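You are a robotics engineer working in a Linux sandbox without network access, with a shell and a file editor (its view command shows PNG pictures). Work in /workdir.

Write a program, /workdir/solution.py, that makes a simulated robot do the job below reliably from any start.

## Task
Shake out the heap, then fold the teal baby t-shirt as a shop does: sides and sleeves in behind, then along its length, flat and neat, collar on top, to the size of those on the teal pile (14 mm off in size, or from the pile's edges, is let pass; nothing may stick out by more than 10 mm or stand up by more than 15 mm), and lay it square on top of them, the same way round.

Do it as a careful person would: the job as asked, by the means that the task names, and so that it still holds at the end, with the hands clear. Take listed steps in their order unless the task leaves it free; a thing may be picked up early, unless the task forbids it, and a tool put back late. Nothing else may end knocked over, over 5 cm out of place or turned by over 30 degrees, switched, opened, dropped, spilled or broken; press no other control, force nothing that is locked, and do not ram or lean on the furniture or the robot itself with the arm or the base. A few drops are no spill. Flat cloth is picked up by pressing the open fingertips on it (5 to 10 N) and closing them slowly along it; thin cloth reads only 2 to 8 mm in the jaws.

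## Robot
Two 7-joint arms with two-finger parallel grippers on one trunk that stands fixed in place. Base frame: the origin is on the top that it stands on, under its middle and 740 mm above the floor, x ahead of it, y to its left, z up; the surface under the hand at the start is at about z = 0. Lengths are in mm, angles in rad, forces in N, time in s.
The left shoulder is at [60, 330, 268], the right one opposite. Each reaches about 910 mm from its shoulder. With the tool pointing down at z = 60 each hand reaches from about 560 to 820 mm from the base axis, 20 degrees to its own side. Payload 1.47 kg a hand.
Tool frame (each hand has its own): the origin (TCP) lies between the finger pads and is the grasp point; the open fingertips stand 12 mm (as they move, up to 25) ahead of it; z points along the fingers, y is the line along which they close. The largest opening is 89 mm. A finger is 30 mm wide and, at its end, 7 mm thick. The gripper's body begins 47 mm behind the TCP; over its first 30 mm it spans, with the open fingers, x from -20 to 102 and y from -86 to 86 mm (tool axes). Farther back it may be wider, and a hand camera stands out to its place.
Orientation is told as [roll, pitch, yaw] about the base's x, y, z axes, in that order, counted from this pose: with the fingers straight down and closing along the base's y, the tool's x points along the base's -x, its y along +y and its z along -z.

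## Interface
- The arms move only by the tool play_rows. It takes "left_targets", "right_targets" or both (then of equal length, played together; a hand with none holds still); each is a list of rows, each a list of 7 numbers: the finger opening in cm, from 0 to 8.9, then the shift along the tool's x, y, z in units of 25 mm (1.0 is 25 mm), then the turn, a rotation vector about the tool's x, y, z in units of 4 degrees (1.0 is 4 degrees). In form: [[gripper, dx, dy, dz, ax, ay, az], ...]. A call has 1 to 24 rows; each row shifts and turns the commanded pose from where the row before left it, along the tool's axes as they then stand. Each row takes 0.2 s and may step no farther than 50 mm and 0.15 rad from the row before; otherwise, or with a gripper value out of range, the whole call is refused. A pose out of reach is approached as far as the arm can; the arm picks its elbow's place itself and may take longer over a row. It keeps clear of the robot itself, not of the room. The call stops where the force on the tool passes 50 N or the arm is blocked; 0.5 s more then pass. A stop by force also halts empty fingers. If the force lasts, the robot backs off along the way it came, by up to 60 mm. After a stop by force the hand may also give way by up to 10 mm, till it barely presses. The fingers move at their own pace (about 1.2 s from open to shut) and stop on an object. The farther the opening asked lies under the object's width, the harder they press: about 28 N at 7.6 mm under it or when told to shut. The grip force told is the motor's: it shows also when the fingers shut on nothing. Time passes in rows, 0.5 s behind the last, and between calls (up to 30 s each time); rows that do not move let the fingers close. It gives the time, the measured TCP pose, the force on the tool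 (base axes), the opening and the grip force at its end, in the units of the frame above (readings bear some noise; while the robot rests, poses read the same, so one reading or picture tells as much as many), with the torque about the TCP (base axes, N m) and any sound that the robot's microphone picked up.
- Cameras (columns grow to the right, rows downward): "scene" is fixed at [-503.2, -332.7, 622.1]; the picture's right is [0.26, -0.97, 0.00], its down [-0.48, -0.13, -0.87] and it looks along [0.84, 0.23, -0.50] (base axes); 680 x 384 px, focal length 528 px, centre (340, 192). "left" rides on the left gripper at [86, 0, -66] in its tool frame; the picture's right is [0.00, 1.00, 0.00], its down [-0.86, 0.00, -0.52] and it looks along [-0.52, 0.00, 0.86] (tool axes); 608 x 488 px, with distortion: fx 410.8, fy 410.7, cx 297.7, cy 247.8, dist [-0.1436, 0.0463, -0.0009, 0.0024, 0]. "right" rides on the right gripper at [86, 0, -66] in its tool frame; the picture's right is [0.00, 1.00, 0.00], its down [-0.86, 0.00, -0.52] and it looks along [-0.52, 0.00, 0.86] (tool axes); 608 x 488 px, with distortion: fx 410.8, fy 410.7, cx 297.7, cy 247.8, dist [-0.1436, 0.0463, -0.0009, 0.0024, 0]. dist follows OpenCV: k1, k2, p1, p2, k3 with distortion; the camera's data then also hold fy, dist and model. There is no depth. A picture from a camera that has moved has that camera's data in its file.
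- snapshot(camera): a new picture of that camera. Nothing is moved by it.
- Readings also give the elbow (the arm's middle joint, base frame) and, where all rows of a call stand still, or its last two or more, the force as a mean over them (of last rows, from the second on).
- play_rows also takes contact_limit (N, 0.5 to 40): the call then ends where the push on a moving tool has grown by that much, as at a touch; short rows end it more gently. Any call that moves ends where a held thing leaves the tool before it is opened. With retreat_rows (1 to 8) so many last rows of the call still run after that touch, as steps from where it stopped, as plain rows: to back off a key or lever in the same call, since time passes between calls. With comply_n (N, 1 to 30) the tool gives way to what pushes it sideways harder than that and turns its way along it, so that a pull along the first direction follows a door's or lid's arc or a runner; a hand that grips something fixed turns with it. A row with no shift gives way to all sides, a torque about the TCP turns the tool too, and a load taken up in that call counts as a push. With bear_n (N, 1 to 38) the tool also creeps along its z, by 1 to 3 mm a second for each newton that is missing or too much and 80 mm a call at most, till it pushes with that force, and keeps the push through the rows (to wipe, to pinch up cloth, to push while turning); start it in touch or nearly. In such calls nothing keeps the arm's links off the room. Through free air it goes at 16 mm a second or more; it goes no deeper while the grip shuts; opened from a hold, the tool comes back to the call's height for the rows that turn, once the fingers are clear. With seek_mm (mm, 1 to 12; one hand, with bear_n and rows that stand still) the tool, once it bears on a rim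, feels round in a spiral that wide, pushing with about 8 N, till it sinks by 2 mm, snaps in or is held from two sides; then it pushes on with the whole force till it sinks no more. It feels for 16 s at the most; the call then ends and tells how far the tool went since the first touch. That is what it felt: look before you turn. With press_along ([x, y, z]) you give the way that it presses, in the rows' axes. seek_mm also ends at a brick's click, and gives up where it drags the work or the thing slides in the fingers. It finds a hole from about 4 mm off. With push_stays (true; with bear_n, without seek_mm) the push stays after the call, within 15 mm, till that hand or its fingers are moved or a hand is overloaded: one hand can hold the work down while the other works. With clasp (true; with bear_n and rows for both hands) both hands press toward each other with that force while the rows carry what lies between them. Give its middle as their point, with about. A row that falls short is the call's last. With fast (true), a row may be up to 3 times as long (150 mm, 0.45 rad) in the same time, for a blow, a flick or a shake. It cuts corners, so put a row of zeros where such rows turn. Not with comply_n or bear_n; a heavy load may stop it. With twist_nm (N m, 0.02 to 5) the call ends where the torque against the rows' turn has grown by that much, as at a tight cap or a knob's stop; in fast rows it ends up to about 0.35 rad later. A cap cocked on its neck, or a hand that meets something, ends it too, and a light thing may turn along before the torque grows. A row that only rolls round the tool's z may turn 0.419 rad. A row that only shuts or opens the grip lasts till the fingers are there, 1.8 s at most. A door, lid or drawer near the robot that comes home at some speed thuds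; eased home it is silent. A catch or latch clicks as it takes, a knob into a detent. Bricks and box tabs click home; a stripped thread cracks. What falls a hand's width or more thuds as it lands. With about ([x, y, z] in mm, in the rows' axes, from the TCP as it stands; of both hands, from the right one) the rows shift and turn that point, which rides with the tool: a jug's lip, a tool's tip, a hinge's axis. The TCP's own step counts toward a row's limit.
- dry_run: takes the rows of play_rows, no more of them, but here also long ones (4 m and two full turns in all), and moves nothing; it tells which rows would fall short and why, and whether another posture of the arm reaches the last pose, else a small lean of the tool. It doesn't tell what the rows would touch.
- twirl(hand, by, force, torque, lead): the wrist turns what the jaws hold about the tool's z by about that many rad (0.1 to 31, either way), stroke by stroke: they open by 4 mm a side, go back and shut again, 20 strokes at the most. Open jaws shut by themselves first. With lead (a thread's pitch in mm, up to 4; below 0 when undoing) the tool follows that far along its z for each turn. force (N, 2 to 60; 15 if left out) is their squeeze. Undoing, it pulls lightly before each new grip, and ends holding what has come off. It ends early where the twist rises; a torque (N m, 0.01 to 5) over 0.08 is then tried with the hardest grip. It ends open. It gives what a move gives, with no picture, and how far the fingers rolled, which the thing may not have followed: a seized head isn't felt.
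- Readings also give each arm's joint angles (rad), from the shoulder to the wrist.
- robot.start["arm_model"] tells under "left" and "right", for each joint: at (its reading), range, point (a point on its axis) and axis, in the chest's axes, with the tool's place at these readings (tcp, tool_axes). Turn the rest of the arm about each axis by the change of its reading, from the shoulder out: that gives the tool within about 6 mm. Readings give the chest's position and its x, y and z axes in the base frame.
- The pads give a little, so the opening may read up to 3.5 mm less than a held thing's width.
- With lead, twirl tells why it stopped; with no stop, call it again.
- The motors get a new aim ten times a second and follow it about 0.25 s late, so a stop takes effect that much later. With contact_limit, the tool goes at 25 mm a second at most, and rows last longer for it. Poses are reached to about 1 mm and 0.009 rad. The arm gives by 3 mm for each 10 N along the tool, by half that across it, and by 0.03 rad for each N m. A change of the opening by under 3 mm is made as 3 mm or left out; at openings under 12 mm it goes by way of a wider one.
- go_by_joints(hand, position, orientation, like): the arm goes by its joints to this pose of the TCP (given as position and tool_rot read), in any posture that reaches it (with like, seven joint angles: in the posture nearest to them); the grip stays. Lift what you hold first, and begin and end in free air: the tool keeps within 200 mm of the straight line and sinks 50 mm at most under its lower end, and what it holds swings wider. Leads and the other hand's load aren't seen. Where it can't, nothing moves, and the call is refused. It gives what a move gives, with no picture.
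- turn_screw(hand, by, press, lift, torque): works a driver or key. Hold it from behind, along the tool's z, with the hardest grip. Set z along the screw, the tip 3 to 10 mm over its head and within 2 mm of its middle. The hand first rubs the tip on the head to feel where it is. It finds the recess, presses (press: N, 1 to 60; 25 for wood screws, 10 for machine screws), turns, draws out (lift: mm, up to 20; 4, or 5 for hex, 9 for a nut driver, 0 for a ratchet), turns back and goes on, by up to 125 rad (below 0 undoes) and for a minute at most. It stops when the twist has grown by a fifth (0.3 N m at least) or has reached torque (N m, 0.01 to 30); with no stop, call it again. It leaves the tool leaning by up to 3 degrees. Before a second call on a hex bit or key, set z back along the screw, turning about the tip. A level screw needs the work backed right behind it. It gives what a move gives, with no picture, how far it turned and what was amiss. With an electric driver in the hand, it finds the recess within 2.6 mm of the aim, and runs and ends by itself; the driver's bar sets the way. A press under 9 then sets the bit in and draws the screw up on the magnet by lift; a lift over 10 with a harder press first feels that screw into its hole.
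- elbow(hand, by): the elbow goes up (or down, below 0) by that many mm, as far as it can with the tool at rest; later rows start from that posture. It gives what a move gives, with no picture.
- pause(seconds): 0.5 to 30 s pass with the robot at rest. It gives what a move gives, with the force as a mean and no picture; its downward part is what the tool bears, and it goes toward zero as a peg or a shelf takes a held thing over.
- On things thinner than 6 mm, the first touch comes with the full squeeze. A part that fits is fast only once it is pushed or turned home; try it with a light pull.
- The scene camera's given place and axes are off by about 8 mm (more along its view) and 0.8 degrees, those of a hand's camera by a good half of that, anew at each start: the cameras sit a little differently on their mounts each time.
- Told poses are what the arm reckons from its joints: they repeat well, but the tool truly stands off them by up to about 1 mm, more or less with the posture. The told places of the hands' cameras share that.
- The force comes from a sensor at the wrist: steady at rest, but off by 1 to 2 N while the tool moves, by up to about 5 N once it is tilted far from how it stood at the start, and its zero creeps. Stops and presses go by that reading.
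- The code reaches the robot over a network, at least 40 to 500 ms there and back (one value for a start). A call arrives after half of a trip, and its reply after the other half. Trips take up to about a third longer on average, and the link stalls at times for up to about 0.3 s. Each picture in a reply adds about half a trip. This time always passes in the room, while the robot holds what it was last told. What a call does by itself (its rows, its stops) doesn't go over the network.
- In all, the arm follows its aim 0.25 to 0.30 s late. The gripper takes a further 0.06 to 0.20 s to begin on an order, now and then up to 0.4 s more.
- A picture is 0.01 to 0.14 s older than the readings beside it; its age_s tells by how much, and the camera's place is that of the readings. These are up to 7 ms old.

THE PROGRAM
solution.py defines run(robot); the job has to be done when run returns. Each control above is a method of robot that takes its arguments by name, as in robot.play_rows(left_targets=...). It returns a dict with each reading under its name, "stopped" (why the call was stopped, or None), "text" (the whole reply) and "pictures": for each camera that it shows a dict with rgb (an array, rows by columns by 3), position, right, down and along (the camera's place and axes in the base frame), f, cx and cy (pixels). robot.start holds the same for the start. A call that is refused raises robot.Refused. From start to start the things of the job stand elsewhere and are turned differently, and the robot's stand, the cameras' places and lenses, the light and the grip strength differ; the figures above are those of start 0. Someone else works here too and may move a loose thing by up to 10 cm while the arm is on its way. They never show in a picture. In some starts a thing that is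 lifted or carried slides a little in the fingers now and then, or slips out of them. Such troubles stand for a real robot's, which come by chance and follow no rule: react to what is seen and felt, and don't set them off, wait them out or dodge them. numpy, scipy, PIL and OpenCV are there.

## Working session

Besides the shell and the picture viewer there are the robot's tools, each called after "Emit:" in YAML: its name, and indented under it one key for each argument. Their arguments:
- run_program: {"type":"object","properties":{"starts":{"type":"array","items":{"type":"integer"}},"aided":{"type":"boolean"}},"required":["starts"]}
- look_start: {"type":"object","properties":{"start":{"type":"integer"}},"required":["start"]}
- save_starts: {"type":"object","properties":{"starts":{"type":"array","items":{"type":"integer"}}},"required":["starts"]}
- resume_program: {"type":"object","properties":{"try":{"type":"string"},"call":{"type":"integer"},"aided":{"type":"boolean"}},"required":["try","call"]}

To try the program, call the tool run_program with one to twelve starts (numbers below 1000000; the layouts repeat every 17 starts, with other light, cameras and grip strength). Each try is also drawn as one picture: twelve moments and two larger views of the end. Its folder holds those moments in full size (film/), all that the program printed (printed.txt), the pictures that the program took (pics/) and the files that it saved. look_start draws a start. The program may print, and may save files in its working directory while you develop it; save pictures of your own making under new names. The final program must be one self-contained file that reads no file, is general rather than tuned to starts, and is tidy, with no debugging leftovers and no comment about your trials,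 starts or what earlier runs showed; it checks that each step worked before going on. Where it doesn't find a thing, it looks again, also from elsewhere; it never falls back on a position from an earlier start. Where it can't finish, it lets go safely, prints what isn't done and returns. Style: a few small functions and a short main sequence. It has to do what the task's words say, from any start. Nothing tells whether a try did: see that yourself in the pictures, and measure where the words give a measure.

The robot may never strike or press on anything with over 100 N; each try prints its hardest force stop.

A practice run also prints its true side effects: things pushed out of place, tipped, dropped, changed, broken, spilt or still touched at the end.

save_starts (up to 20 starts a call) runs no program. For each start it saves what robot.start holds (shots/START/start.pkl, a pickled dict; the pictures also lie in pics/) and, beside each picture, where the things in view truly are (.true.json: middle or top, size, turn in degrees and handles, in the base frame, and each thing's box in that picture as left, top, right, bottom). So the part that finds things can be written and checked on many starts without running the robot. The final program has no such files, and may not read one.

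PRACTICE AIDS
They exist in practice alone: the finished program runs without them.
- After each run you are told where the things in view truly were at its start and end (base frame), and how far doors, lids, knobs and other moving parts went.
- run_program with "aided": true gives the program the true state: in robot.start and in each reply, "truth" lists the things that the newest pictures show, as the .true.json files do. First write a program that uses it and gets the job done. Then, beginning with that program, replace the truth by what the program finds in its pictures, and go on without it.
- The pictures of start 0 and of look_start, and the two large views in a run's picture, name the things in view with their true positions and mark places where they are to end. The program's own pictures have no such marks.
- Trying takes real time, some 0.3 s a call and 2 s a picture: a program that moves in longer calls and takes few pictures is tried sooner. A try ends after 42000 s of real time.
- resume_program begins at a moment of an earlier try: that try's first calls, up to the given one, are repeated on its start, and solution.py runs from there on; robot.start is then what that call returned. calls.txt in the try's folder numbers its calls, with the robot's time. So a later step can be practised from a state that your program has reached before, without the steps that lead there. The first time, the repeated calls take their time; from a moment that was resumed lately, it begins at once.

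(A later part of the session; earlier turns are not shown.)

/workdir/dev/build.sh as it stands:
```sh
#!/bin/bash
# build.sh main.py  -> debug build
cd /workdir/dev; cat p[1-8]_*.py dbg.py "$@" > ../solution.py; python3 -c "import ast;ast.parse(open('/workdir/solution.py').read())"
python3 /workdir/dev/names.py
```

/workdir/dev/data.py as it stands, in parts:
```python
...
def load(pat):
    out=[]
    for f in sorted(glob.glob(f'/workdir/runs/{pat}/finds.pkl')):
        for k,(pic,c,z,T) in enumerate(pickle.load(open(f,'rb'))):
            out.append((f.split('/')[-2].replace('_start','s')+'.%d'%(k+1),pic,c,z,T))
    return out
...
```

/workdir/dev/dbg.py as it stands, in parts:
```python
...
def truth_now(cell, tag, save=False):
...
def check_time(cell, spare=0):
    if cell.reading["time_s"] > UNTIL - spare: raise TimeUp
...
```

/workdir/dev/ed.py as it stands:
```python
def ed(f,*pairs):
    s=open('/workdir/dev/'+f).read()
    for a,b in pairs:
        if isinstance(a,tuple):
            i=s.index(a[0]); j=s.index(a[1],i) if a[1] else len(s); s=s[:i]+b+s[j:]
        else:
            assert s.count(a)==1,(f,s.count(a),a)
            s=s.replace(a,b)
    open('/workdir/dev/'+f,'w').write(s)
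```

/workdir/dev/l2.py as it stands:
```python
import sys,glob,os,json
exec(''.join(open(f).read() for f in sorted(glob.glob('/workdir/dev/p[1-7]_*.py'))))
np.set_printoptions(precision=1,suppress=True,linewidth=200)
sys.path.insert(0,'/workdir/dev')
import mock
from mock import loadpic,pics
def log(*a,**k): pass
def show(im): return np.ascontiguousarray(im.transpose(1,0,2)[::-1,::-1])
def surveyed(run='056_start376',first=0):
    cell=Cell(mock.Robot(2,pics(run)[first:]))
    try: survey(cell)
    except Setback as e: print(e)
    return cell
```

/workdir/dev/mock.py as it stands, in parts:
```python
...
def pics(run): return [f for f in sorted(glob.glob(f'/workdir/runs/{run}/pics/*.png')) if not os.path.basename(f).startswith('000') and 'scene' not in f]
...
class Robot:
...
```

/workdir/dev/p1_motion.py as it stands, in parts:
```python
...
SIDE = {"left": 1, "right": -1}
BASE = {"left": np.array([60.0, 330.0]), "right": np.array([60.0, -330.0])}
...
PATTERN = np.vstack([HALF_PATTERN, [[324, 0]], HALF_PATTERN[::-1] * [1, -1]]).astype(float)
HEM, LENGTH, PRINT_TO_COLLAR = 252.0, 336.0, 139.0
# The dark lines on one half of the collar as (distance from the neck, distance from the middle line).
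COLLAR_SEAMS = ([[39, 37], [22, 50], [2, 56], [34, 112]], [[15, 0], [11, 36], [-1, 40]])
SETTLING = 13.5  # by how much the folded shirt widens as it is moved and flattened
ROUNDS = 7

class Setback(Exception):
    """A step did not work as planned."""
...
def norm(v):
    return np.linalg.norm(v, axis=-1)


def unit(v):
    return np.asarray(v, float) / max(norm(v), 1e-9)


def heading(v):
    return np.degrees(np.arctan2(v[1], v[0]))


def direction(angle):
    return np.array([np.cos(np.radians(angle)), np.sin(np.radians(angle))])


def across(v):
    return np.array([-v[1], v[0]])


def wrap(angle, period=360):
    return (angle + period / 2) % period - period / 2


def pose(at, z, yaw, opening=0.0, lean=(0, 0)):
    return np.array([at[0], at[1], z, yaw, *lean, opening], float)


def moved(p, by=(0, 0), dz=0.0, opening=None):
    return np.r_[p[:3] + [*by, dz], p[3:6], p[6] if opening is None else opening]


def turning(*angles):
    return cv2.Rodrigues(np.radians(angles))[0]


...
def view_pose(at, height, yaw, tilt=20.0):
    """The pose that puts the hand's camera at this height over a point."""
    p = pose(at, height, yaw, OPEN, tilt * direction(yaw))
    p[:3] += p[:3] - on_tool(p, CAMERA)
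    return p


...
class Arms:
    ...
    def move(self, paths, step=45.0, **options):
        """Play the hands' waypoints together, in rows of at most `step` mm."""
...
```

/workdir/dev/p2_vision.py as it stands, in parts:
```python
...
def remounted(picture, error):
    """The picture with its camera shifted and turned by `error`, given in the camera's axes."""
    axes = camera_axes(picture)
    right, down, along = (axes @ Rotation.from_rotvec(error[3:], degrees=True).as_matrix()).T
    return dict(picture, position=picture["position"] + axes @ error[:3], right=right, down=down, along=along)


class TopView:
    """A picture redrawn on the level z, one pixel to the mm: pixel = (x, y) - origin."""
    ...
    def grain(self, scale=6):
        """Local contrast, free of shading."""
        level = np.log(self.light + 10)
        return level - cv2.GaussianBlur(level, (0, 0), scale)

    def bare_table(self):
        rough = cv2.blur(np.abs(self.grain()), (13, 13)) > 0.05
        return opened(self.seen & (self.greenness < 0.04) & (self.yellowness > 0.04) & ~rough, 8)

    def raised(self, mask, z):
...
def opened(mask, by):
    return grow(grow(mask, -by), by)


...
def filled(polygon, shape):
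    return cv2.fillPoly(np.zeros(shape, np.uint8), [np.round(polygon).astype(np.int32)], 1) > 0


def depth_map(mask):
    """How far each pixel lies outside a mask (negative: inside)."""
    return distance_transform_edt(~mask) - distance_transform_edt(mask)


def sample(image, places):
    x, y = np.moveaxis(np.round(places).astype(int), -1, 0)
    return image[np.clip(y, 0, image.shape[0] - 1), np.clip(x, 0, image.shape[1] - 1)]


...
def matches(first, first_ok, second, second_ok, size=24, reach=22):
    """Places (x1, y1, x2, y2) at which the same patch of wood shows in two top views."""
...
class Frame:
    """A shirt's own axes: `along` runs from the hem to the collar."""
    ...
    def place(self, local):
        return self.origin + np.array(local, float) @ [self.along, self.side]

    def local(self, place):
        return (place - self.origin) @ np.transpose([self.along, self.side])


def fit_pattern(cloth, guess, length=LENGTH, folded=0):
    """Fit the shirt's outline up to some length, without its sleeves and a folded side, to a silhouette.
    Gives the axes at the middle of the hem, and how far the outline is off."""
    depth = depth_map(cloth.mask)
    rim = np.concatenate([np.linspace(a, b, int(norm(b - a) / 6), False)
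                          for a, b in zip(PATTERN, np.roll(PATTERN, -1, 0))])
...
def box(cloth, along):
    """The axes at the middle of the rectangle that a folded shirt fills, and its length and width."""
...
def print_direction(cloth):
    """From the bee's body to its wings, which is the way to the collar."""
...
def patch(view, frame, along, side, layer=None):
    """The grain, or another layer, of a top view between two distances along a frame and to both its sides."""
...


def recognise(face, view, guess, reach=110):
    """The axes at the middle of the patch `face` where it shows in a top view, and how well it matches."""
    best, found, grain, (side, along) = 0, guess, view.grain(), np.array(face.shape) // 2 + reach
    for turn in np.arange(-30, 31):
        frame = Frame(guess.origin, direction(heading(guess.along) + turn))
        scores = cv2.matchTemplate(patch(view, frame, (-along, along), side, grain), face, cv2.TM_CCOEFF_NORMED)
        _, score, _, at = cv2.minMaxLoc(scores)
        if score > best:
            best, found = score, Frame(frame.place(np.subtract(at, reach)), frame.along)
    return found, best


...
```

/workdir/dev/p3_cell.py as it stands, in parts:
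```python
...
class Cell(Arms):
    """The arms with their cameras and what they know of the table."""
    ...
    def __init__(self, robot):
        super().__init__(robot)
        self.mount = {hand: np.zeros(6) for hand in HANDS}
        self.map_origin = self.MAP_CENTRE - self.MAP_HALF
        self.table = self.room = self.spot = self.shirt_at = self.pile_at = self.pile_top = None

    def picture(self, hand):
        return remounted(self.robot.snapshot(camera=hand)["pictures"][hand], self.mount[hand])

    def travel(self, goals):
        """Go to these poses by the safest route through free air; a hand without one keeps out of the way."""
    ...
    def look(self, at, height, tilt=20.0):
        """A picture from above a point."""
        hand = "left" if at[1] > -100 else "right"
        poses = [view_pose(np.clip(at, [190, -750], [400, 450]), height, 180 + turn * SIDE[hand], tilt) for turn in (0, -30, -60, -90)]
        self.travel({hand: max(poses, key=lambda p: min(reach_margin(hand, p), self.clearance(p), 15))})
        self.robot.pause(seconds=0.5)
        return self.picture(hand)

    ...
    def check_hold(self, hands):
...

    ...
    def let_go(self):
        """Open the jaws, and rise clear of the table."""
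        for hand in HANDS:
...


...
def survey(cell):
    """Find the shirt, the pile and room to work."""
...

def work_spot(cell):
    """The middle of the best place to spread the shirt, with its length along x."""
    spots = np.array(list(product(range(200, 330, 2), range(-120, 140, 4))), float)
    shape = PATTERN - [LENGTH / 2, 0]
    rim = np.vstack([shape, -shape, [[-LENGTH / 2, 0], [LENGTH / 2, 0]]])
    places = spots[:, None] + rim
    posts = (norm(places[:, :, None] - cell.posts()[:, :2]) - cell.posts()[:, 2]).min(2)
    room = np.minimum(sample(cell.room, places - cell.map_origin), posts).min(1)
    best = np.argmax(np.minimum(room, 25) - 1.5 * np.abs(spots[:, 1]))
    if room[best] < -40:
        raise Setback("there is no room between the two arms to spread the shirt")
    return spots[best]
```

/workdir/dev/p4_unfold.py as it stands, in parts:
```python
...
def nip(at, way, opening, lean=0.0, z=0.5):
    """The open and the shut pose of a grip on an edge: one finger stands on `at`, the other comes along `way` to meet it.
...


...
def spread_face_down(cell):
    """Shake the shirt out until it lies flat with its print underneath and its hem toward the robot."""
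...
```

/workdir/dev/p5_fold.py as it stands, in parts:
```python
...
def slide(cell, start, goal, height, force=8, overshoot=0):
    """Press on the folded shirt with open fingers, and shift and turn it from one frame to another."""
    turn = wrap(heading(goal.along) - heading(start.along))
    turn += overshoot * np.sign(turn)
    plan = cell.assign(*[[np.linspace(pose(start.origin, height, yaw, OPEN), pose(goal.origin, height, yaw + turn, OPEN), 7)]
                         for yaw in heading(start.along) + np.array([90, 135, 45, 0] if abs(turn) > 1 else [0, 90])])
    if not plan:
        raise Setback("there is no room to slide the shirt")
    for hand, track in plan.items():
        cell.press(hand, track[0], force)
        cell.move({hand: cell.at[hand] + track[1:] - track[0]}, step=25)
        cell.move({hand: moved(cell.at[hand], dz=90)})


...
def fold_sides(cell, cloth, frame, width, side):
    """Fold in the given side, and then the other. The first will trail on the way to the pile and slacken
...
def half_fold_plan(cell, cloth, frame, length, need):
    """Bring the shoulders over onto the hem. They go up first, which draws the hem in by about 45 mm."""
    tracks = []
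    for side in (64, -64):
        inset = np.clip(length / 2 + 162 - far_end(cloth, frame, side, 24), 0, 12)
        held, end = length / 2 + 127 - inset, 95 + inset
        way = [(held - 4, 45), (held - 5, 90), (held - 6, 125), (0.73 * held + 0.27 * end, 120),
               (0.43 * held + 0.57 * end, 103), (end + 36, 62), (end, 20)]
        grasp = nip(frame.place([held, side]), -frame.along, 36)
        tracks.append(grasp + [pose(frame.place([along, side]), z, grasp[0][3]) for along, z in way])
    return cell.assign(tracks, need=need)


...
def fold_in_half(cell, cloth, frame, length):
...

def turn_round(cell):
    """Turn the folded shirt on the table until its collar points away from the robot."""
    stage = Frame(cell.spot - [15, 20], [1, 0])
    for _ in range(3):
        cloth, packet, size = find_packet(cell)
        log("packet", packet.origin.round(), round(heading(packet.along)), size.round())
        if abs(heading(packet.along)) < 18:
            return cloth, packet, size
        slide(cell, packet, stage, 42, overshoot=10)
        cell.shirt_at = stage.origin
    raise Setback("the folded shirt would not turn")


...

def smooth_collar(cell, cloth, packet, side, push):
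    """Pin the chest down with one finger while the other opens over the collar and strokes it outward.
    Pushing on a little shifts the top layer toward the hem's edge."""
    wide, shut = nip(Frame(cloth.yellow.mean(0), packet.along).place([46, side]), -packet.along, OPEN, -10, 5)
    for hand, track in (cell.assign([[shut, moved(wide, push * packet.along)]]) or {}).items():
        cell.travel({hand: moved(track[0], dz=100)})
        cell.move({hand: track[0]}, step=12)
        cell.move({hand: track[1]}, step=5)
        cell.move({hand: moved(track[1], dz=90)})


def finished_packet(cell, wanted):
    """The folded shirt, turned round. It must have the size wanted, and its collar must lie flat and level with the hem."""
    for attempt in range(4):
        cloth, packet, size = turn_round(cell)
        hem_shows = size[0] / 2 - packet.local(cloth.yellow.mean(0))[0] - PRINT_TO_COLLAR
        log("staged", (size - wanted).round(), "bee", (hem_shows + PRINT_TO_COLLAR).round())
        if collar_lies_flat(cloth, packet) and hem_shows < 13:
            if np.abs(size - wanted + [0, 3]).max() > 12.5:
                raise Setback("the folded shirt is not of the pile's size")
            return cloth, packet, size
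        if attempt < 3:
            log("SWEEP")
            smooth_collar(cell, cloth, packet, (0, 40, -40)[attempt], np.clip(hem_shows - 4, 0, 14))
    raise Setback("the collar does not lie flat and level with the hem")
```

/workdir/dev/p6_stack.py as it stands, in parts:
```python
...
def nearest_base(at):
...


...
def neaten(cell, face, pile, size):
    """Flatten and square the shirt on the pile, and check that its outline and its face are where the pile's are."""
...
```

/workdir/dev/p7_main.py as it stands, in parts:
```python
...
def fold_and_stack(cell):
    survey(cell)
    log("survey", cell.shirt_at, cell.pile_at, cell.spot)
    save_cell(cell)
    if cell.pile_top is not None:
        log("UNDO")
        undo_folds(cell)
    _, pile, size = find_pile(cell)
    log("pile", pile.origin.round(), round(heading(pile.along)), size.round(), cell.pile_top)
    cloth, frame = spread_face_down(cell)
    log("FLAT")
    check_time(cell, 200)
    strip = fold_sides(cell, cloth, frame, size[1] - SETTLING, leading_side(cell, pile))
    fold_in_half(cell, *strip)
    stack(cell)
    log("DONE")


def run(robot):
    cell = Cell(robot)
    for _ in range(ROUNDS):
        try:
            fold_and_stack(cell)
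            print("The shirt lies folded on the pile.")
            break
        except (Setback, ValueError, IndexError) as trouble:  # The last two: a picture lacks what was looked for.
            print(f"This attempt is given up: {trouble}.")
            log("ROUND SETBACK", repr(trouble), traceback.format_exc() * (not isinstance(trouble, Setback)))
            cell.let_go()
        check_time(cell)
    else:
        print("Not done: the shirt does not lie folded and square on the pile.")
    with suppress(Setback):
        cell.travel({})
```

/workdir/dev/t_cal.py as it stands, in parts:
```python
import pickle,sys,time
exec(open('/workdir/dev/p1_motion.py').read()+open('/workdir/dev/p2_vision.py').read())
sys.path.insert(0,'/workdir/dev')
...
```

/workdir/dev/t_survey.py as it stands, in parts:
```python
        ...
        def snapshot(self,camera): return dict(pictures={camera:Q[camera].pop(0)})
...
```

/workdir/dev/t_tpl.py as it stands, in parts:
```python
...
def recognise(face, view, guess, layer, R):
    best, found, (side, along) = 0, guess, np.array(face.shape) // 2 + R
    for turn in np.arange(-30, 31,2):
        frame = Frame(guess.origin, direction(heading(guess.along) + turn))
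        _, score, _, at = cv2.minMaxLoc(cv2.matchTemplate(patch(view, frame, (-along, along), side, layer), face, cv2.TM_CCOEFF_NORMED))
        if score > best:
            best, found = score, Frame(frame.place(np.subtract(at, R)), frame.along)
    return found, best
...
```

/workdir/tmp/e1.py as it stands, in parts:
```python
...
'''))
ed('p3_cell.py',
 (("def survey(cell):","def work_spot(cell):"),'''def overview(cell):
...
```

View /workdir/tmp/t.png

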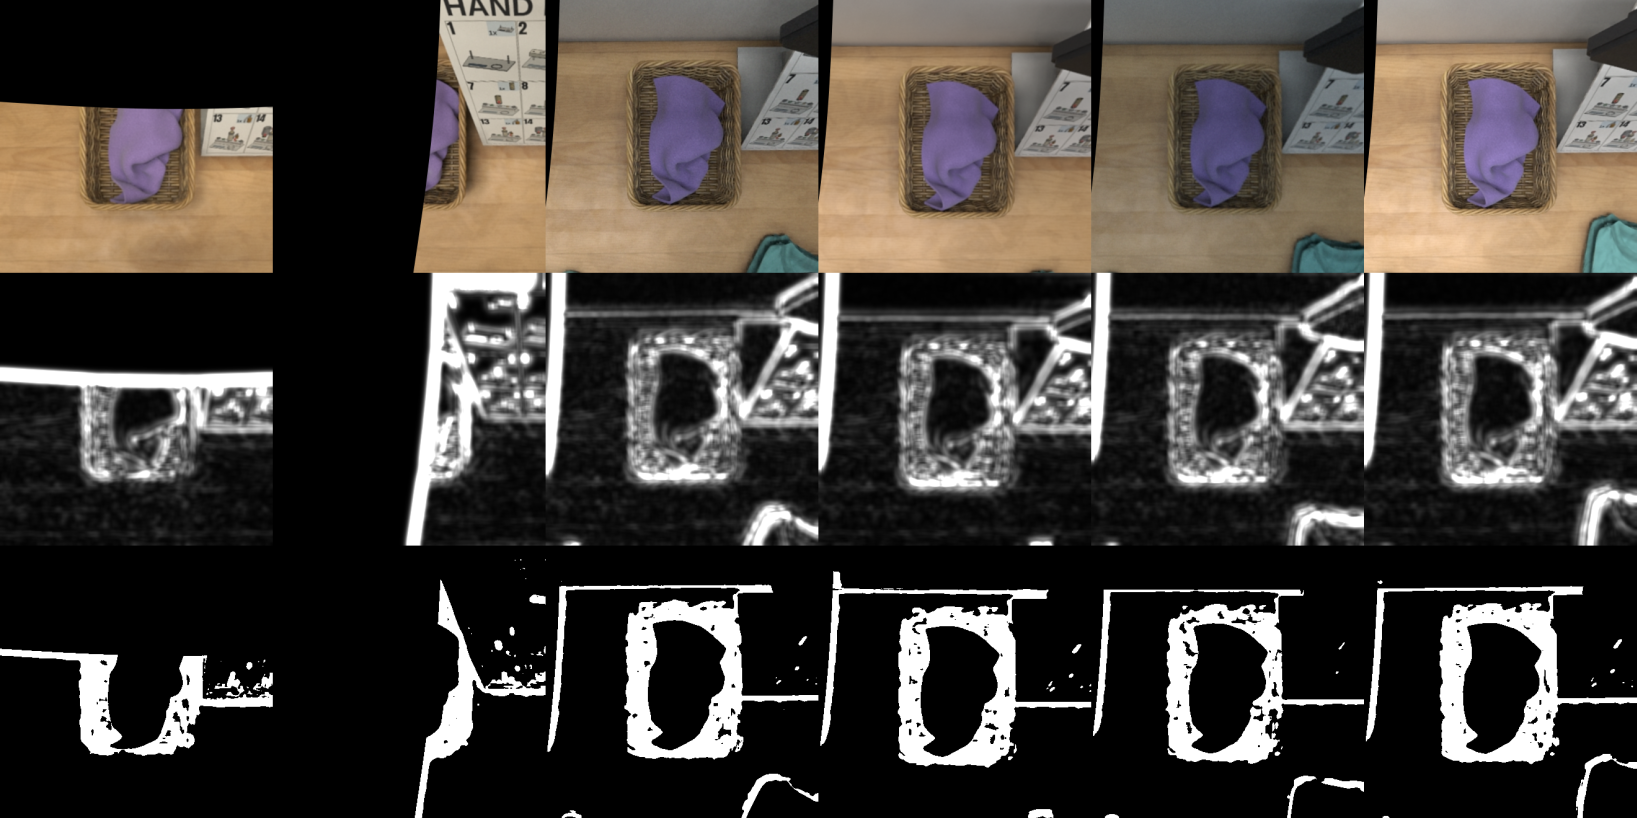

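```bash
cd /workdir; PYTHONPATH=/workdir/dev python3 - <<'EOF'
from ed import ed
ed('p1_motion.py',
 ('''SETTLING = 13.5  # by how much the folded shirt widens as it is moved and flattened
''','''BASKET = np.array([250, 190, 68])
'''))
ed('p2_vision.py',
 ('''    def bare_table(self):
        rough = cv2.blur(np.abs(self.grain()), (13, 13)) > 0.05
        return opened(self.seen & (self.greenness < 0.04) & (self.yellowness > 0.04) & ~rough, 8)
''','''    def rough(self):
        return cv2.blur(np.abs(self.grain()), (13, 13)) > 0.05

    def bare_table(self):
        return opened(self.seen & (self.greenness < 0.04) & (self.yellowness > 0.04) & ~self.rough(), 8)
'''),
 ('''        return (place - self.origin) @ np.transpose([self.along, self.side])
''','''        return (place - self.origin) @ np.transpose([self.along, self.side])

    def turned(self, angle):
        return Frame(self.origin, direction(heading(self.along) + angle))

    def turn_to(self, other):
        return wrap(heading(other.along) - heading(self.along))
'''),
 (('def recognise(','        scores = cv2.matchT'),'''def recognise(face, view, guess, reach=110, layer=None):
    """The axes at the middle of the patch `face` where it shows in a top view, and how well it matches."""
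    best, found, (side, along) = 0, guess, np.array(face.shape) // 2 + reach
    layer = view.grain() if layer is None else layer
    for frame in map(guess.turned, range(-30, 31)):
'''),
 ('(-along, along), side, grain)','(-along, along), side, layer)'))
ed('p3_cell.py',
 ('''self.pile_at = self.pile_top = None
''','''self.pile_at = self.pile_top = None
        self.basket_at = self.basket_home = None
'''),
 (('        poses = [view_pose(np.clip','        self.travel({hand: max(poses'),'''        over = np.clip(at, [190, -750], [400, 450]) if at[0] > 105 else at
        poses = [view_pose(over, height, 180 + turn * SIDE[hand], tilt) for turn in (0, -30, -60, -90, 30)]
'''),
 (('def work_spot(',None),'''def room_for(cell, spots, rim):
    """How far an outline stays from everything else when it is laid at each of some spots."""
    places = spots[:, None] + rim
    posts = (norm(places[:, :, None] - cell.posts()[:, :2]) - cell.posts()[:, 2]).min(2)
    return np.minimum(sample(cell.room, places - cell.map_origin), posts).min(1)


def work_spot(cell):
    """The middle of the best place to spread the shirt, with its length along x, if there is one."""
    spots = np.array(list(product(range(200, 330, 2), range(-120, 140, 4))), float)
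    shape = PATTERN - [LENGTH / 2, 0]
    room = room_for(cell, spots, np.vstack([shape, -shape, [[-LENGTH / 2, 0], [LENGTH / 2, 0]]]))
    best = np.argmax(np.minimum(room, 25) - 1.5 * np.abs(spots[:, 1]))
    return spots[best] if room[best] > -30 else None


# ---------------------------------------------------------------- making room

def find_basket(cell):
    """The axes at the middle of the basket, which shows as a ring of wicker."""
    ring = np.pad(np.pad(np.zeros(BASKET[1::-1] - 56, np.float32), 28, constant_values=1), 20)
    for aside in (0, 70, -140, 140):
        view = TopView(cell.look(cell.basket_at + [0, aside], 520), cell.basket_at, BASKET[2])
        wicker = np.float32(view.seen & view.rough() & (view.tint > -0.07))
        basket, likeness = recognise(ring, view, Frame(cell.basket_at, [1, 0]), 190, wicker)
        log("basket", basket.origin.round(), round(heading(basket.along)), round(likeness, 2))
        if likeness > 0.5:
            cell.basket_at = basket.origin
            return basket
    raise Setback("the basket is not to be seen")


def carry_basket(cell, basket, goal):
    """Take the basket by its inner wall and carry it low, round the corner in front of its own place."""
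    hand = "left" if cell.basket_home.origin[1] > 0 else "right"
    inward = -SIDE[hand]
    corner = Frame([min(basket.origin[0], goal.origin[0]) + 20, cell.basket_home.origin[1]], goal.along)
    way = [pose(f.place([0, inward * (BASKET[1] / 2 - 12)]), BASKET[2] - 36, 180 + heading(f.along), 0,
                8 * f.along + 12 * inward * f.side) for f in (basket, corner, goal)]
    cell.travel({hand: moved(way[0], dz=110, opening=50)})
    cell.move({hand: [moved(way[0], opening=50)] + [way[0]] * 3}, step=12)
    cell.check_hold([hand])
    try:
        cell.move({hand: [moved(p, dz=55) for p in way]}, step=20)
        truth_now(cell, "basket%.0f" % cell.reading["time_s"], True)
    finally:
        cell.basket_at = cell.at[hand][:2] + basket.origin - way[0][:2]
        cell.move({hand: moved(cell.at[hand], dz=way[0][2] - cell.at[hand][2])}, step=5, contact_limit=8)
        cell.move({hand: [moved(cell.at[hand], dz=dz, opening=50) for dz in (0, 0, 0, 110)]}, step=20)


def move_basket(cell, goal):
    for attempt in range(4):
        basket = find_basket(cell)
        if norm(basket.origin - goal.origin) < 20 and abs(basket.turn_to(goal)) < 10:
            return
        if attempt < 3:
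            carry_basket(cell, basket, goal)
    raise Setback("the basket does not stand where it should")


def set_basket_aside(cell):
    """Take the basket from between the arms to a free place outside them."""
    if cell.basket_home is None:
        cell.basket_at = np.array([400.0, 0.0])
        cell.basket_home = find_basket(cell)
    spots = np.array([[x, np.copysign(480, cell.basket_home.origin[1])] for x in range(230, 450, 4)])
    room = room_for(cell, spots, np.array(list(product((-1, 0, 1), repeat=2))) * BASKET[:2] / 2)
    if room.max() < -15:
        raise Setback("there is no free place for the basket")
    move_basket(cell, Frame(spots[room.argmax()], [1, 0]))


def put_basket_back(cell):
    move_basket(cell, cell.basket_home)
'''))
ed('p5_fold.py',
 ('''    turn = wrap(heading(goal.along) - heading(start.along))
''','''    turn = start.turn_to(goal)
'''),
 ('''def turn_round(cell):
    """Turn the folded shirt on the table until its collar points away from the robot."""
    stage = Frame(cell.spot - [15, 20], [1, 0])
''','''def turn_round(cell, stage):
    """Slide the folded shirt on the table until it lies the way of a frame."""
'''),
 ('if abs(heading(packet.along)) < 18:','if abs(packet.turn_to(stage)) < 18:'),
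 ('def finished_packet(cell, wanted):','def finished_packet(cell, stage, wanted):'),
 ('size = turn_round(cell)','size = turn_round(cell, stage)'),
 ('127 - inset, 95 + inset','127 - inset, 91 + inset'),
 ('and hem_shows < 13:','and hem_shows < 9:'))
EOF
sed -n 1,82p dev/p6_stack.py; sed -n 128,180p dev/p6_stack.py
```

```text
# ---------------------------------------------------------------- stacking

def find_pile(cell):
    """The pile's top shirt, its axes and its size."""
    if cell.pile_top is None:
        cell.pile_at = cell.find(cell.pile_at, 30, 380).centre
        cell.pile_top = np.percentile(cell.relief(cell.pile_at, 20).within(Frame(cell.pile_at, [1, 0]), 120)[:, 2], 90)
    cloth = cell.find(cell.pile_at, cell.pile_top - 20, 330)
    cell.pile_at = cloth.centre
    return cloth, *box(cloth, print_direction(cloth))


def nearest_base(at):
    return min(BASE.values(), key=lambda base: norm(at - base))


def leading_side(cell, pile):
    """The side of the pile that faces away from the work spot."""
    return np.sign(pile.side @ (pile.origin - cell.spot))


def drag_plan(cell, packet, width, pile, top):
    """Take the packet by one side, draw it round the arm's base and up onto the pile. Its other side never
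    leaves the ground, which keeps the folds shut."""
    side, held = leading_side(cell, pile), width / 2 - 34
    base = nearest_base(pile.origin)
    # Leaning away from the arm's base as well keeps the wrist from straightening out.
    away = 6 * np.sign(packet.along @ (packet.origin - base)) * packet.along
    track = [p + [0, 0, 1, 0, *away, 0] for p in nip(packet.place([0, side * held]), -side * packet.side, 44, 14)]
    yaw, turn, way = track[0][3], wrap(heading(pile.along) - heading(packet.along)), side * pile.side
    ramp = [(-116, 87, 12), (-71, 90, 14), (-41, 90, 20), (-10, 59, 28), (16, 14, 35)]
    overturn = np.interp(heading(pile.along), (0, 25), (0.5, 4))
    ramp = [pose(pile.place([-2, side * (held + by)]), top + z, yaw + turn + overturn, 0, lean * way) for by, z, lean in ramp]
    start = packet.place([0, side * (held + 20)])
    asides = np.outer(np.arange(-72, 73, 4), across(unit(ramp[0][:2] - start)))
    for share in np.linspace(0, 0.875, 8):
        options = start + share * (ramp[0][:2] - start) + asides * (share > 0)
        turned = turn * np.clip(2 * share - 0.8, 0, 1)
        lean = 12 * side * direction(heading(packet.side) + turned)
        gap = np.minimum(norm(options - base) - 174, norm(options + 4.7 * lean - base) - 178)
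        room = np.minimum(sample(cell.room, options - cell.map_origin), 105) + 3 * np.minimum(gap, 0)
        height = np.interp(share, (0, 0.45), (35, 115))
        track.append(pose(options[np.argmax(room - 0.2 * norm(asides))], height, yaw + turned, 0, lean))
    return cell.assign([track + ramp])


def dragged_pile(cell, hand, before, pile, side):
    """The axes of the pile's top shirt, which may have been dragged along since a picture. Its uncovered half tells."""
    half = Frame(pile.place([0, 36 * side]), pile.along)
    face = patch(TopView(before, half.origin, cell.pile_top - 2), half, (-70, 70), 20)
    half, likeness = recognise(face, TopView(cell.picture(hand), half.origin, cell.pile_top - 2), half, 40)
    now = Frame(half.place([0, -36 * side]), half.along)
    log("PILE SHIFT", pile.local(now.origin).round(), round(wrap(heading(now.along) - heading(pile.along))), round(likeness, 2))
    return now if likeness > 0.6 and side * pile.local(now.origin)[1] > 5 else pile


def lay_on_pile(cell, packet, width, before, pile, size):
    """Draw the packet onto the pile's top shirt, and push that back if it has come along. Gives its axes then."""
    plan = drag_plan(cell, packet, width, pile, cell.pile_top)
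    if not plan:
        raise Setback("the pile is out of reach")
    (hand, track), = plan.items()
    side = leading_side(cell, pile)
    cell.pinch(plan, 5.5)
    truth_now(cell, "drag0")
    cell.carry(plan, last=-4, step=25)
    truth_now(cell, "drag1")
    cell.carry(plan, first=-4, last=-2, step=22)
    now, way = dragged_pile(cell, hand, before, pile, side), side * pile.side
    track[:, :2] = now.place(pile.local(track[:, :2]))
    track[:, 3] += wrap(heading(now.along) - heading(pile.along))
    cell.carry(plan, first=-2, step=22)
    truth_now(cell, "drag2")
    cell.move({hand: [moved(track[-1], out * way, dz, 26) for out, dz in ((0, 0), (6, 0), (26, 2), (46, 8), (60, 100))]})
    shift = (now.origin - pile.origin) @ way
    if shift:
        push_edge(cell, now.origin + (size[1] / 2 + 8 - shift) * way, way, -12, shift + 25)
    return Frame(now.origin - shift * way, now.along)


    pat(cell, pile, pile.place(at) - 15 * out)


def neaten(cell, face, pile, size):
    """Flatten and square the shirt on the pile, and check that its outline and its face are where the pile's are."""
    for attempt in range(4):
        stands_up = pat_flat(cell, pile, size)
        cloth = cell.find(pile.origin, cell.pile_top + 11, 400)
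        outline = pile.local(cloth.outline)
        overhang = np.array([outline.max(0), -outline.min(0)]) - size / 2
        now, likeness = recognise(face, TopView(cloth.view.picture, pile.origin, cell.pile_top + 22), pile)
        shift, turn = np.abs(pile.local(now.origin)), wrap(heading(now.along) - heading(pile.along))
        log("ON PILE", pile.local(now.origin).round(), round(turn), round(likeness, 2), "beyond", overhang.ravel().round())
        judge(cell, cloth)
        if attempt == 3 or not 7 < overhang.max() < 25:
            break
        tuck_in(cell, outline, pile, size)
    if stands_up > 12:
        raise Setback("the shirt does not lie flat on the pile")
    if overhang.max() > 9.5 or overhang.sum(0).max() > 13.5 or likeness < 0.55 or (shift > [9, 12]).any() or abs(turn) > 5.5:
        raise Setback("the shirt does not lie square on the pile")


def undo_folds(cell):
    """Hang the shirt from the middle of its top layer, on the pile or on the table, and lay it out."""
    at, floor = cell.shirt_at, 0
    if norm(at - cell.pile_at) < 130:
        points = cell.relief(cell.pile_at, cell.pile_top).within(Frame(cell.pile_at, [1, 0]), 150)
        raised = points[points[:, 2] > cell.pile_top + 8, :2]
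        at, floor = (raised.mean(0), cell.pile_top) if len(raised) > 1000 else (at, 0)
    if not floor:
        cloth = cell.find_shirt(z=10)
        at = cloth.view.origin + np.unravel_index(depth_map(cloth.mask).argmin(), cloth.mask.shape)[::-1]
    plan = one_hand_plan(cell, grip(at, 90, 44, np.array([8, 0]), floor + 4))
    if not plan:
        raise Setback("there is no room to lift the shirt")
    lift_and_lay(cell, plan)


def stack(cell):
    top_shirt, pile, size = find_pile(cell)
    cloth, packet, packet_size = finished_packet(cell, size)
    face = patch(TopView(cloth.view.picture, packet.origin, 22), packet, (-65, 65), 65)
    pile = lay_on_pile(cell, packet, packet_size[1], top_shirt.view.picture, pile, size)
    neaten(cell, face, pile, size)
```

```bash
cd /workdir; PYTHONPATH=/workdir/dev python3 - <<'EOF'
from ed import ed
ed('p1_motion.py',('252.0, 336.0, 139.0','252.0, 336.0, 137.0'))
ed('p5_fold.py',
 ('def smooth_collar(','''def hem_beyond_collar(cloth):
    """How far the hem shows from under the collar. The print lies 13 mm above the level of the view."""
    packet, size = box(cloth, print_direction(cloth))
    bee, camera = cloth.yellow.mean(0), cloth.view.picture["position"]
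    bee += (camera[:2] - bee) * 13 / (camera[2] - cloth.view.level)
    return size[0] / 2 - packet.local(bee)[0] - PRINT_TO_COLLAR


def smooth_collar('''),
 ('hem_shows = size[0] / 2 - packet.local(cloth.yellow.mean(0))[0] - PRINT_TO_COLLAR','hem_shows = hem_beyond_collar(cloth)'))
ed('p6_stack.py',
 (('def leading_side(','        gap = np.minimum('),'''class Approach:
    """How the folded shirt is drawn onto the pile: one side first or, if the pile lies between the arms, fold first.
    It sets out from `stage` and travels at `angle` to its length. On the way it widens and lags in turning."""

    def __init__(self, cell, pile):
        self.side = np.sign(pile.side @ (pile.origin - cell.spot))
        if abs(pile.origin[1]) > BASE["left"][1]:
            self.stage, self.angle, self.axis = Frame(cell.spot - [15, 20], [1, 0]), 90 * self.side, 1
            self.widening, self.lag = 13.5, np.interp(heading(pile.along), (0, 25), (0.5, 4))
        else:
            self.stage, self.angle, self.axis = Frame(pile.place([225, 0]), pile.along), 180, 0
            self.widening, self.lag = 5, 0


def drag_plan(cell, packet, size, pile, approach):
    """Take the packet by one edge, draw it round the arm's base and up onto the pile. Its other edge never
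    leaves the ground, which keeps the folds shut."""
    front, held, base = packet.turned(approach.angle), size[approach.axis] / 2 - 34, nearest_base(pile.origin)
    # Leaning away from the arm's base as well keeps the wrist from straightening out.
    away = 6 * np.sign(front.side @ (packet.origin - base)) * front.side
    track = [p + [0, 0, 1, 0, *away, 0] for p in nip(front.place([held, 0]), -front.along, 44, 14)]
    yaw, turn, way = track[0][3], packet.turn_to(pile), pile.turned(approach.angle).along
    ramp = [pose(pile.place([-2, 0]) + (held + by) * way, cell.pile_top + z, yaw + turn + approach.lag, 0, lean * way)
            for by, z, lean in ((-116, 87, 12), (-71, 90, 14), (-41, 90, 20), (-10, 59, 28), (16, 14, 35))]
    start = front.place([held + 20, 0])
    asides = np.outer(np.arange(-72, 73, 4), across(unit(ramp[0][:2] - start)))
    for share in np.linspace(0, 0.875, 8):
        options = start + share * (ramp[0][:2] - start) + asides * (share > 0)
        turned = turn * np.clip(2 * share - 0.8, 0, 1)
        lean = 12 * front.turned(turned).along
'''),
 (('def dragged_pile(','    log("PILE SHIFT"'),'''def dragged_pile(cell, hand, before, pile, way):
    """The axes of the pile's top shirt, which may have been dragged along since a picture. Its uncovered half tells."""
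    half = Frame(pile.origin + 36 * way, way)
    face = patch(TopView(before, half.origin, cell.pile_top - 2), half, (-20, 20), 70)
    found, likeness = recognise(face, TopView(cell.picture(hand), half.origin, cell.pile_top - 2), half, 40)
    now = Frame(found.place([-36, 0]), pile.along).turned(half.turn_to(found))
'''),
 ('side * pile.local(now.origin)[1] > 5','(now.origin - pile.origin) @ way > 5'),
 ('def lay_on_pile(cell, packet, width, before, pile, size):','def lay_on_pile(cell, plan, before, pile, size, approach):'),
 ('''    plan = drag_plan(cell, packet, width, pile, cell.pile_top)
    if not plan:
        raise Setback("the pile is out of reach")
''',''),
 ('''    side = leading_side(cell, pile)
''','''    way = pile.turned(approach.angle).along
'''),
 ('now, way = dragged_pile(cell, hand, before, pile, side), side * pile.side','now = dragged_pile(cell, hand, before, pile, way)'),
 ('track[:, 3] += wrap(heading(now.along) - heading(pile.along))','track[:, 3] += pile.turn_to(now)'),
 ('(size[1] / 2 + 8 - shift)','(size[approach.axis] / 2 + 8 - shift)'),
 ('np.abs(pile.local(now.origin)), wrap(heading(now.along) - heading(pile.along))','np.abs(pile.local(now.origin)), pile.turn_to(now)'),
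 ('''overhang.ravel().round())''','''overhang.ravel().round(), "hem", round(hem_beyond_collar(cloth)))'''),
 ('''        raise Setback("the shirt does not lie square on the pile")
''','''        raise Setback("the shirt does not lie square on the pile")
    if hem_beyond_collar(cloth) > 10:
        raise Setback("the hem sticks out from under the collar")
'''),
 (('    cloth, packet, packet_size = finished_packet',None),'''    approach = Approach(cell, pile)
    cloth, packet, packet_size = finished_packet(cell, approach.stage, size)
    face = patch(TopView(cloth.view.picture, packet.origin, 22), packet, (-65, 65), 65)
    plan = drag_plan(cell, packet, packet_size, pile, approach)
    if not plan:
        raise Setback("the pile is out of reach")
    pile = lay_on_pile(cell, plan, top_shirt.view.picture, pile, size, approach)
    neaten(cell, face, pile, size)
'''))
ed('p7_main.py',
 ('''    survey(cell)
''','''    survey(cell)
    if cell.spot is None:
        set_basket_aside(cell)
        survey(cell)
    if cell.spot is None:
        raise Setback("there is no room between the two arms to spread the shirt")
'''),
 ('''    strip = fold_sides(cell, cloth, frame, size[1] - SETTLING, leading_side(cell, pile))
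''','''    approach = Approach(cell, pile)
    strip = fold_sides(cell, cloth, frame, size[1] - approach.widening, approach.side)
'''),
 (('def run(',None),'''def keep_trying(cell, step, name):
    for _ in range(ROUNDS):
        try:
            step(cell)
            print(f"Done: {name}.")
            return
        except (Setback, ValueError, IndexError) as trouble:  # The last two: a picture lacks what was looked for.
            print(f"This attempt is given up: {trouble}.")
            log("ROUND SETBACK", repr(trouble), traceback.format_exc() * (not isinstance(trouble, Setback)))
            cell.let_go()
        check_time(cell)
    print(f"Not done: {name}.")


def run(robot):
    cell = Cell(robot)
    keep_trying(cell, fold_and_stack, "folding the shirt and laying it square on the pile")
    if cell.basket_home:
        keep_trying(cell, put_basket_back, "putting the basket back")
    with suppress(Setback):
        cell.travel({})
'''))
EOF
dev/build.sh m16.py; python3 - <<'EOF'
exec(open('/workdir/dev/l2.py').read())
log=print
# basket finder on normal layouts
for run in ('056_start379','056_start387','054_start386','054_start385','054_start380','054_start375'):
    c=Cell(mock.Robot(0,pics(run)[5:6])); c.basket_at=np.array([450.,-250]); find_basket(c)
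def log(*a): pass
cell=surveyed()
free=cell.room>0
def rect(c,h): return filled(np.array([[-1,-1],[1,-1],[1,1],[-1,1]])*h+c-cell.map_origin,free.shape)
spots = np.array([[x, -480] for x in range(230, 300, 4)]); print(room_for(cell, spots, np.array(list(product((-1, 0, 1), repeat=2))) * BASKET[:2] / 2))
cell.room=-depth_map((free|rect(np.array([420,-90]),[150,108]))&~rect(np.array([250,-480]),[125,95])); cell.pile_at=np.array([44.,-183])
spots = np.array(list(product(range(240, 330, 10), range(0, 120, 15))), float); shape = PATTERN - [LENGTH / 2, 0]
print(room_for(cell, spots, np.vstack([shape, -shape, [[-LENGTH / 2, 0], [LENGTH / 2, 0]]])).reshape(9,-1))
print(room_for(cell, spots, np.vstack([shape, [[-LENGTH / 2, 0],[-168,60],[-168,-60], [LENGTH / 2, 0]]])).reshape(9,-1))
print(work_spot(cell))
import pickle; pickle.dump(cell.room.astype(np.float16),open('/workdir/tmp/room2.pkl','wb'))
for run in ('056_start379','056_start387','054_start380'):
    c=surveyed(run); print(c.spot, room_for(c,c.spot[None],np.vstack([shape, -shape, [[-LENGTH / 2, 0], [LENGTH / 2, 0]]])))
EOF
```

```text
basket [ 465. -354.] 1 0.64
basket [ 453. -353.] -1 0.65
basket [ 458. -346.] 2 0.58
basket [ 459. -348.] 1 0.65
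basket [ 470. -347.] 1 0.63
basket [ 459. -353.] 1 0.61
[ -1.4   2.2   5.    7.8  11.    7.    3.   -2.   -6.  -10.  -14.  -18.  -21.8 -25.7 -29.6 -33.5 -37.5 -41.4]
[[-51.5 -37.7 -23.6  -9.2  -3.7  -2.   -7.  -22. ]
 [-46.5 -33.6 -20.1  -6.2   5.2   9.   -6.3 -21.1]
 [-40.5 -28.5 -15.6  -2.3  11.5   9.1  -6.  -21. ]
 [-33.7 -22.5 -10.4   2.3  15.6   8.9  -7.  -22. ]
 [-26.3 -16.   -4.6   7.6  17.5   7.3  -8.  -23. ]
 [-18.4  -8.8   1.8  13.4   9.9   2.   -8.1 -23. ]
 [-10.2  -1.3   5.    6.    5.1  -7.8  -8.  -23. ]
 [ -1.6  -1.4  -5.8  -4.5  -4.5 -12.5 -18.  -22.1]
 [ -7.   -8.9 -15.3 -14.1 -14.1 -19.2 -28.  -23.2]]
[[-51.5 -37.7 -23.6  -9.2  -8.   -3.7  -2.   -3. ]
 [-46.5 -33.6 -20.1  -6.2   2.    5.2   9.    5.4]
 [-40.5 -28.5 -15.6  -2.3  11.5  14.5   8.9  -3.2]
 [-33.7 -22.5 -10.4   2.3  15.6  21.    6.1  -9. ]
 [-26.3 -16.   -4.6   7.6  17.5  12.    6.  -10. ]
 [-18.4  -8.8   1.8  13.4   9.9   2.    3.   -9. ]
 [-10.2  -1.3   5.    6.    5.1  -7.8  -8.   -9.2]
 [ -1.6  -1.4  -5.8  -4.5  -4.5 -12.5 -18.  -19. ]
 [ -7.   -8.9 -15.3 -14.1 -14.1 -19.2 -28.  -21.2]]
[310.   0.]
[254.   0.] [6.]
[256.   0.] [8.]
[256.   0.] [8.]
```

```bash
cd /workdir; PYTHONPATH=/workdir/dev python3 - <<'EOF'
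from ed import ed
ed('p3_cell.py',
 ('''    shape = PATTERN - [LENGTH / 2, 0]
    room = room_for(cell, spots, np.vstack([shape, -shape, [[-LENGTH / 2, 0], [LENGTH / 2, 0]]]))
    best = np.argmax(np.minimum(room, 25) - 1.5 * np.abs(spots[:, 1]))
''','''    shape = np.vstack([PATTERN, np.linspace(PATTERN[0], PATTERN[-1], 17)]) - [LENGTH / 2, 0]
    room = room_for(cell, spots, np.vstack([shape, -shape]))
    best = np.argmax(np.minimum(room, 25) - 0.15 * np.abs(spots[:, 1]))
'''))
EOF
cat > dev/t_spot2.py <<'EOF'
exec(open('/workdir/dev/l2.py').read())
import pickle
M=[]
def log(*a):
    if 'assign' in a[0]: M.append(a[0].split()[-1])
    if a[0]=='WAY': M.append(a[1]+';')
for run in ('056_start379','056_start387','054_start380','054_start386'): print(surveyed(run).spot)
room=pickle.load(open('/workdir/tmp/room2.pkl','rb')).astype(float); c2=surveyed(); c2.room=room; c2.pile_at=np.array([44.,-183]); print(work_spot(c2))
for run in sys.argv[1:]:
  c0=surveyed(run); n=len(pics(run))-len(c0.robot.files)+4
  for spot in (None,(270,60),(280,60),(280,75),(290,45),(300,30)):
    M.clear(); cell=Cell(mock.Robot(0,pics(run)[n:])); cell.__dict__.update({k:getattr(c0,k) for k in ('mount','table','room','spot','pile_at','shirt_at')})
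    if spot:
        d=np.array(spot,float)-c0.spot; cell.spot=c0.spot+d; cell.room=room; cell.pile_at=np.array([52.,-174]); cell.table=c2.table
        k=[0]
        def picture(hand):
            f=cell.robot.files[0]; p=remounted(cell.robot.snapshot(hand)['pictures'][hand],cell.mount['left' if 'left' in f else 'right']); k[0]+=1
            p['position']=p['position']+([*d,0] if k[0]>1 else [-50,250,0]); return p
        cell.picture=picture; cell.shirt_at=c0.shirt_at+[-50,250]
    try:
        cloth,frame=spread_face_down(cell); M.append('| sides'); s=fold_sides(cell,cloth,frame,152,-1); M.append('| half'); fold_in_half(cell,*s)
    except Setback as e: M.append(str(e))
    print(run[-3:],spot,*M[:40])
EOF
python3 dev/t_spot2.py 054_start375 054_start378 054_start383 054_start377 056_start398
```

```text
[254.   0.]
[256.   0.]
[256.   0.]
[256.   0.]
[278.  60.]Traceback (most recent call last):
  File "/workdir/dev/t_spot2.py", line 21, in <module>
    cloth,frame=spread_face_down(cell); M.append('| sides'); s=fold_sides(cell,cloth,frame,152,-1); M.append('| half'); fold_in_half(cell,*s)
                ~~~~~~~~~~~~~~~~^^^^^^
  File "<string>", line 972, in spread_face_down
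NameError: name 'check_time' is not defined
```

```bash
cd /workdir; echo "check_time=truth_now=judge=draw_relief=save_cell=lambda *a:None
TRUTH={}" >> dev/l2.py; time python3 dev/t_spot2.py 054_start375 054_start378 054_start383 054_start377 056_start398
```

```text
[254.   0.]
[256.   0.]
[256.   0.]
[256.   0.]
[278.  60.]
375 None 15 one tip; 13 two tips; 17 collar; | sides 7 9 | half -16 19 2
375 (270, 60) 16 one tip; -23 16 one tip; 13 collar; | sides 12 3 | half 2
375 (280, 60) 25 one tip; -13 25 one tip; 3 collar; | sides 20 -6 | half 2
375 (280, 75) 20 one tip; -25 20 one tip; -1 collar; | sides 29 -11 there is no room to fold a side in
375 (290, 45) 31 one tip; 5 two tips; 7 collar; | sides 21 -15 there is no room to fold a side in
375 (300, 30) 31 one tip; 6 two tips; 20 collar; | sides 6 -19 there is no room to fold a side in
378 None 17 one tip; 12 two tips; 10 collar; 9 hem; | sides 8 13 | half -15 19 2
378 (270, 60) 16 one tip; -25 16 one tip; -1 collar; -13 -24 -24 1 one tip; | sides 19 -5 | half 2
378 (280, 60) 25 one tip; -15 25 one tip; -6 collar; -10 -30 -30 -9 -9 25 one tip; | sides 26 -5 | half 2
378 (280, 75) 20 one tip; -26 20 one tip; -14 -24 -6 one tip; -20 -33 -33 -8 one tip; | sides 29 -16 there is no room to fold a side in
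378 (290, 45) 31 one tip; 3 two tips; 9 collar; 3 hem; | sides 23 2 | half 2
378 (300, 30) 31 one tip; 5 two tips; 22 collar; 2 hem; | sides 21 4 | half 2
383 None 17 one tip; 27 two tips; 23 collar; | sides 11 11 | half -3 20 2
383 (270, 60) 16 one tip; -20 16 one tip; 15 collar; | sides 13 -1 | half 2
383 (280, 60) 25 one tip; -10 25 one tip; 6 collar; | sides 22 -0 | half 2
383 (280, 75) 20 one tip; -22 20 one tip; 1 collar; | sides 18 -10 there is no room to fold a side in
383 (290, 45) 31 one tip; 8 two tips; 9 collar; | sides 14 -10 there is no room to fold a side in
383 (300, 30) 31 one tip; 7 two tips; 19 collar; | sides 9 -16 there is no room to fold a side in
377 None 16 one tip; 27 two tips; 17 collar; 11 hem; | sides 9 2 | half -3 19 2
377 (270, 60) 16 one tip; -20 22 one tip; 4 collar; -24 -30 -30 -6 one tip; | sides 19 -3 | half -3 49 -1
377 (280, 60) 25 one tip; -10 15 one tip; 3 collar; -19 -40 -40 -16 -16 25 one tip; | sides 26 -7 | half -3 58 -3
377 (280, 75) 20 one tip; -22 26 one tip; -12 -34 -4 one tip; -31 -40 -40 -15 -15 20 one tip; | sides 30 -18 there is no room to fold a side in
377 (290, 45) 33 one tip; 8 two tips; 18 collar; -1 hem; | sides 23 -17 there is no room to fold a side in
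377 (300, 30) 33 one tip; 7 two tips; 28 collar; 6 hem; | sides 21 -24 there is no room to fold a side in
398 None 16 one tip; 14 two tips; 16 collar; 11 hem; | sides 10 4 | half -9 19 2
398 (270, 60) 16 one tip; -22 22 one tip; -8 collar; -7 hem; | sides 18 -6 | half 2
398 (280, 60) 25 one tip; -13 31 one tip; -7 collar; -4 hem; | sides 25 -8 | half 2
398 (280, 75) 20 one tip; -24 26 one tip; -17 -18 -7 one tip; -18 -36 -36 -17 -17 20 one tip; | sides 27 -12 there is no room to fold a side in
398 (290, 45) 32 one tip; 5 two tips; 9 collar; 9 hem; | sides 22 -14 there is no room to fold a side in
398 (300, 30) 32 one tip; 6 two tips; 23 collar; 6 hem; | sides 21 -23 there is no room to fold a side in
real	5m32.689s
user	5m37.360s
sys	0m1.256s
```

```bash
cd /workdir; nproc; sed -i 's/for spot in (None,.*/for spot in ((305,10),(315,0),(325,0),(325,10),(345,4)):/; /^for run in (.056_start379/d' dev/t_spot2.py; for r in "054_start375 054_start378" "054_start383 054_start377" 056_start398; do python3 dev/t_spot2.py $r & done; wait
```

```text
2
[278.  60.]
398 (305, 10) 32 one tip; 9 two tips; 28 collar; -2 hem; | sides 15 -18 there is no room to fold a side in
398 (315, 0) 32 one tip; -7 two tips; 28 collar; 2 hem; | sides 11 -10 there is no room to fold a side in
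398 (325, 0) 32 one tip; -7 two tips; 28 collar; 11 hem; | sides 11 -14 there is no room to fold a side in
398 (325, 10) 32 one tip; -5 two tips; 28 collar; 11 hem; | sides 16 -21 there is no room to fold a side in
398 (345, 4) 30 one tip; -3 two tips; 24 collar; 22 hem; | sides 15 -17 there is no room to fold a side in
[278.  60.]
383 (305, 10) 31 one tip; 8 two tips; 28 collar; | sides -12 there is no room to fold a side in
383 (315, 0) 31 one tip; -4 two tips; 28 collar; | sides -22 there is no room to fold a side in
383 (325, 0) 31 one tip; -4 two tips; 28 collar; | sides -22 there is no room to fold a side in
383 (325, 10) 31 one tip; -2 two tips; 28 collar; | sides -18 there is no room to fold a side in
383 (345, 4) 30 one tip; -0 two tips; 28 collar; | sides -24 there is no room to fold a side in
377 (305, 10) 33 one tip; 8 two tips; 28 collar; -2 hem; | sides 10 -13 there is no room to fold a side in
377 (315, 0) 33 one tip; -4 two tips; 26 collar; 2 hem; | sides -1 -7 | half 2
377 (325, 0) 33 one tip; -4 two tips; 26 collar; 7 hem; | sides -2 -8 there is no room to fold a side in
377 (325, 10) 33 one tip; -2 two tips; 28 collar; 10 hem; | sides 9 -18 there is no room to fold a side in
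377 (345, 4) 30 one tip; -0 two tips; 28 collar; 22 hem; | sides 2 -12 there is no room to fold a side in
[278.  60.]
375 (305, 10) 31 one tip; 9 two tips; 28 collar; | sides -14 there is no room to fold a side in
375 (315, 0) 31 one tip; -7 two tips; 28 collar; | sides -25 there is no room to fold a side in
375 (325, 0) 31 one tip; -7 two tips; 28 collar; | sides -25 there is no room to fold a side in
375 (325, 10) 31 one tip; -5 two tips; 28 collar; | sides -15 there is no room to fold a side in
375 (345, 4) 30 one tip; -3 two tips; 28 collar; | sides -21 there is no room to fold a side in
378 (305, 10) 31 one tip; 10 two tips; 28 collar; -2 hem; | sides 13 12 | half 2
378 (315, 0) 31 one tip; -4 two tips; 28 collar; -2 hem; | sides 2 25 | half 2
378 (325, 0) 31 one tip; -10 38 one tip; 28 collar; -0 hem; | sides -1 24 | half 2
378 (325, 10) 31 one tip; -8 two tips; 28 collar; 5 hem; | sides 10 14 | half 2
378 (345, 4) 30 one tip; -6 two tips; 28 collar; 19 hem; | sides 3 20 | half 2
```

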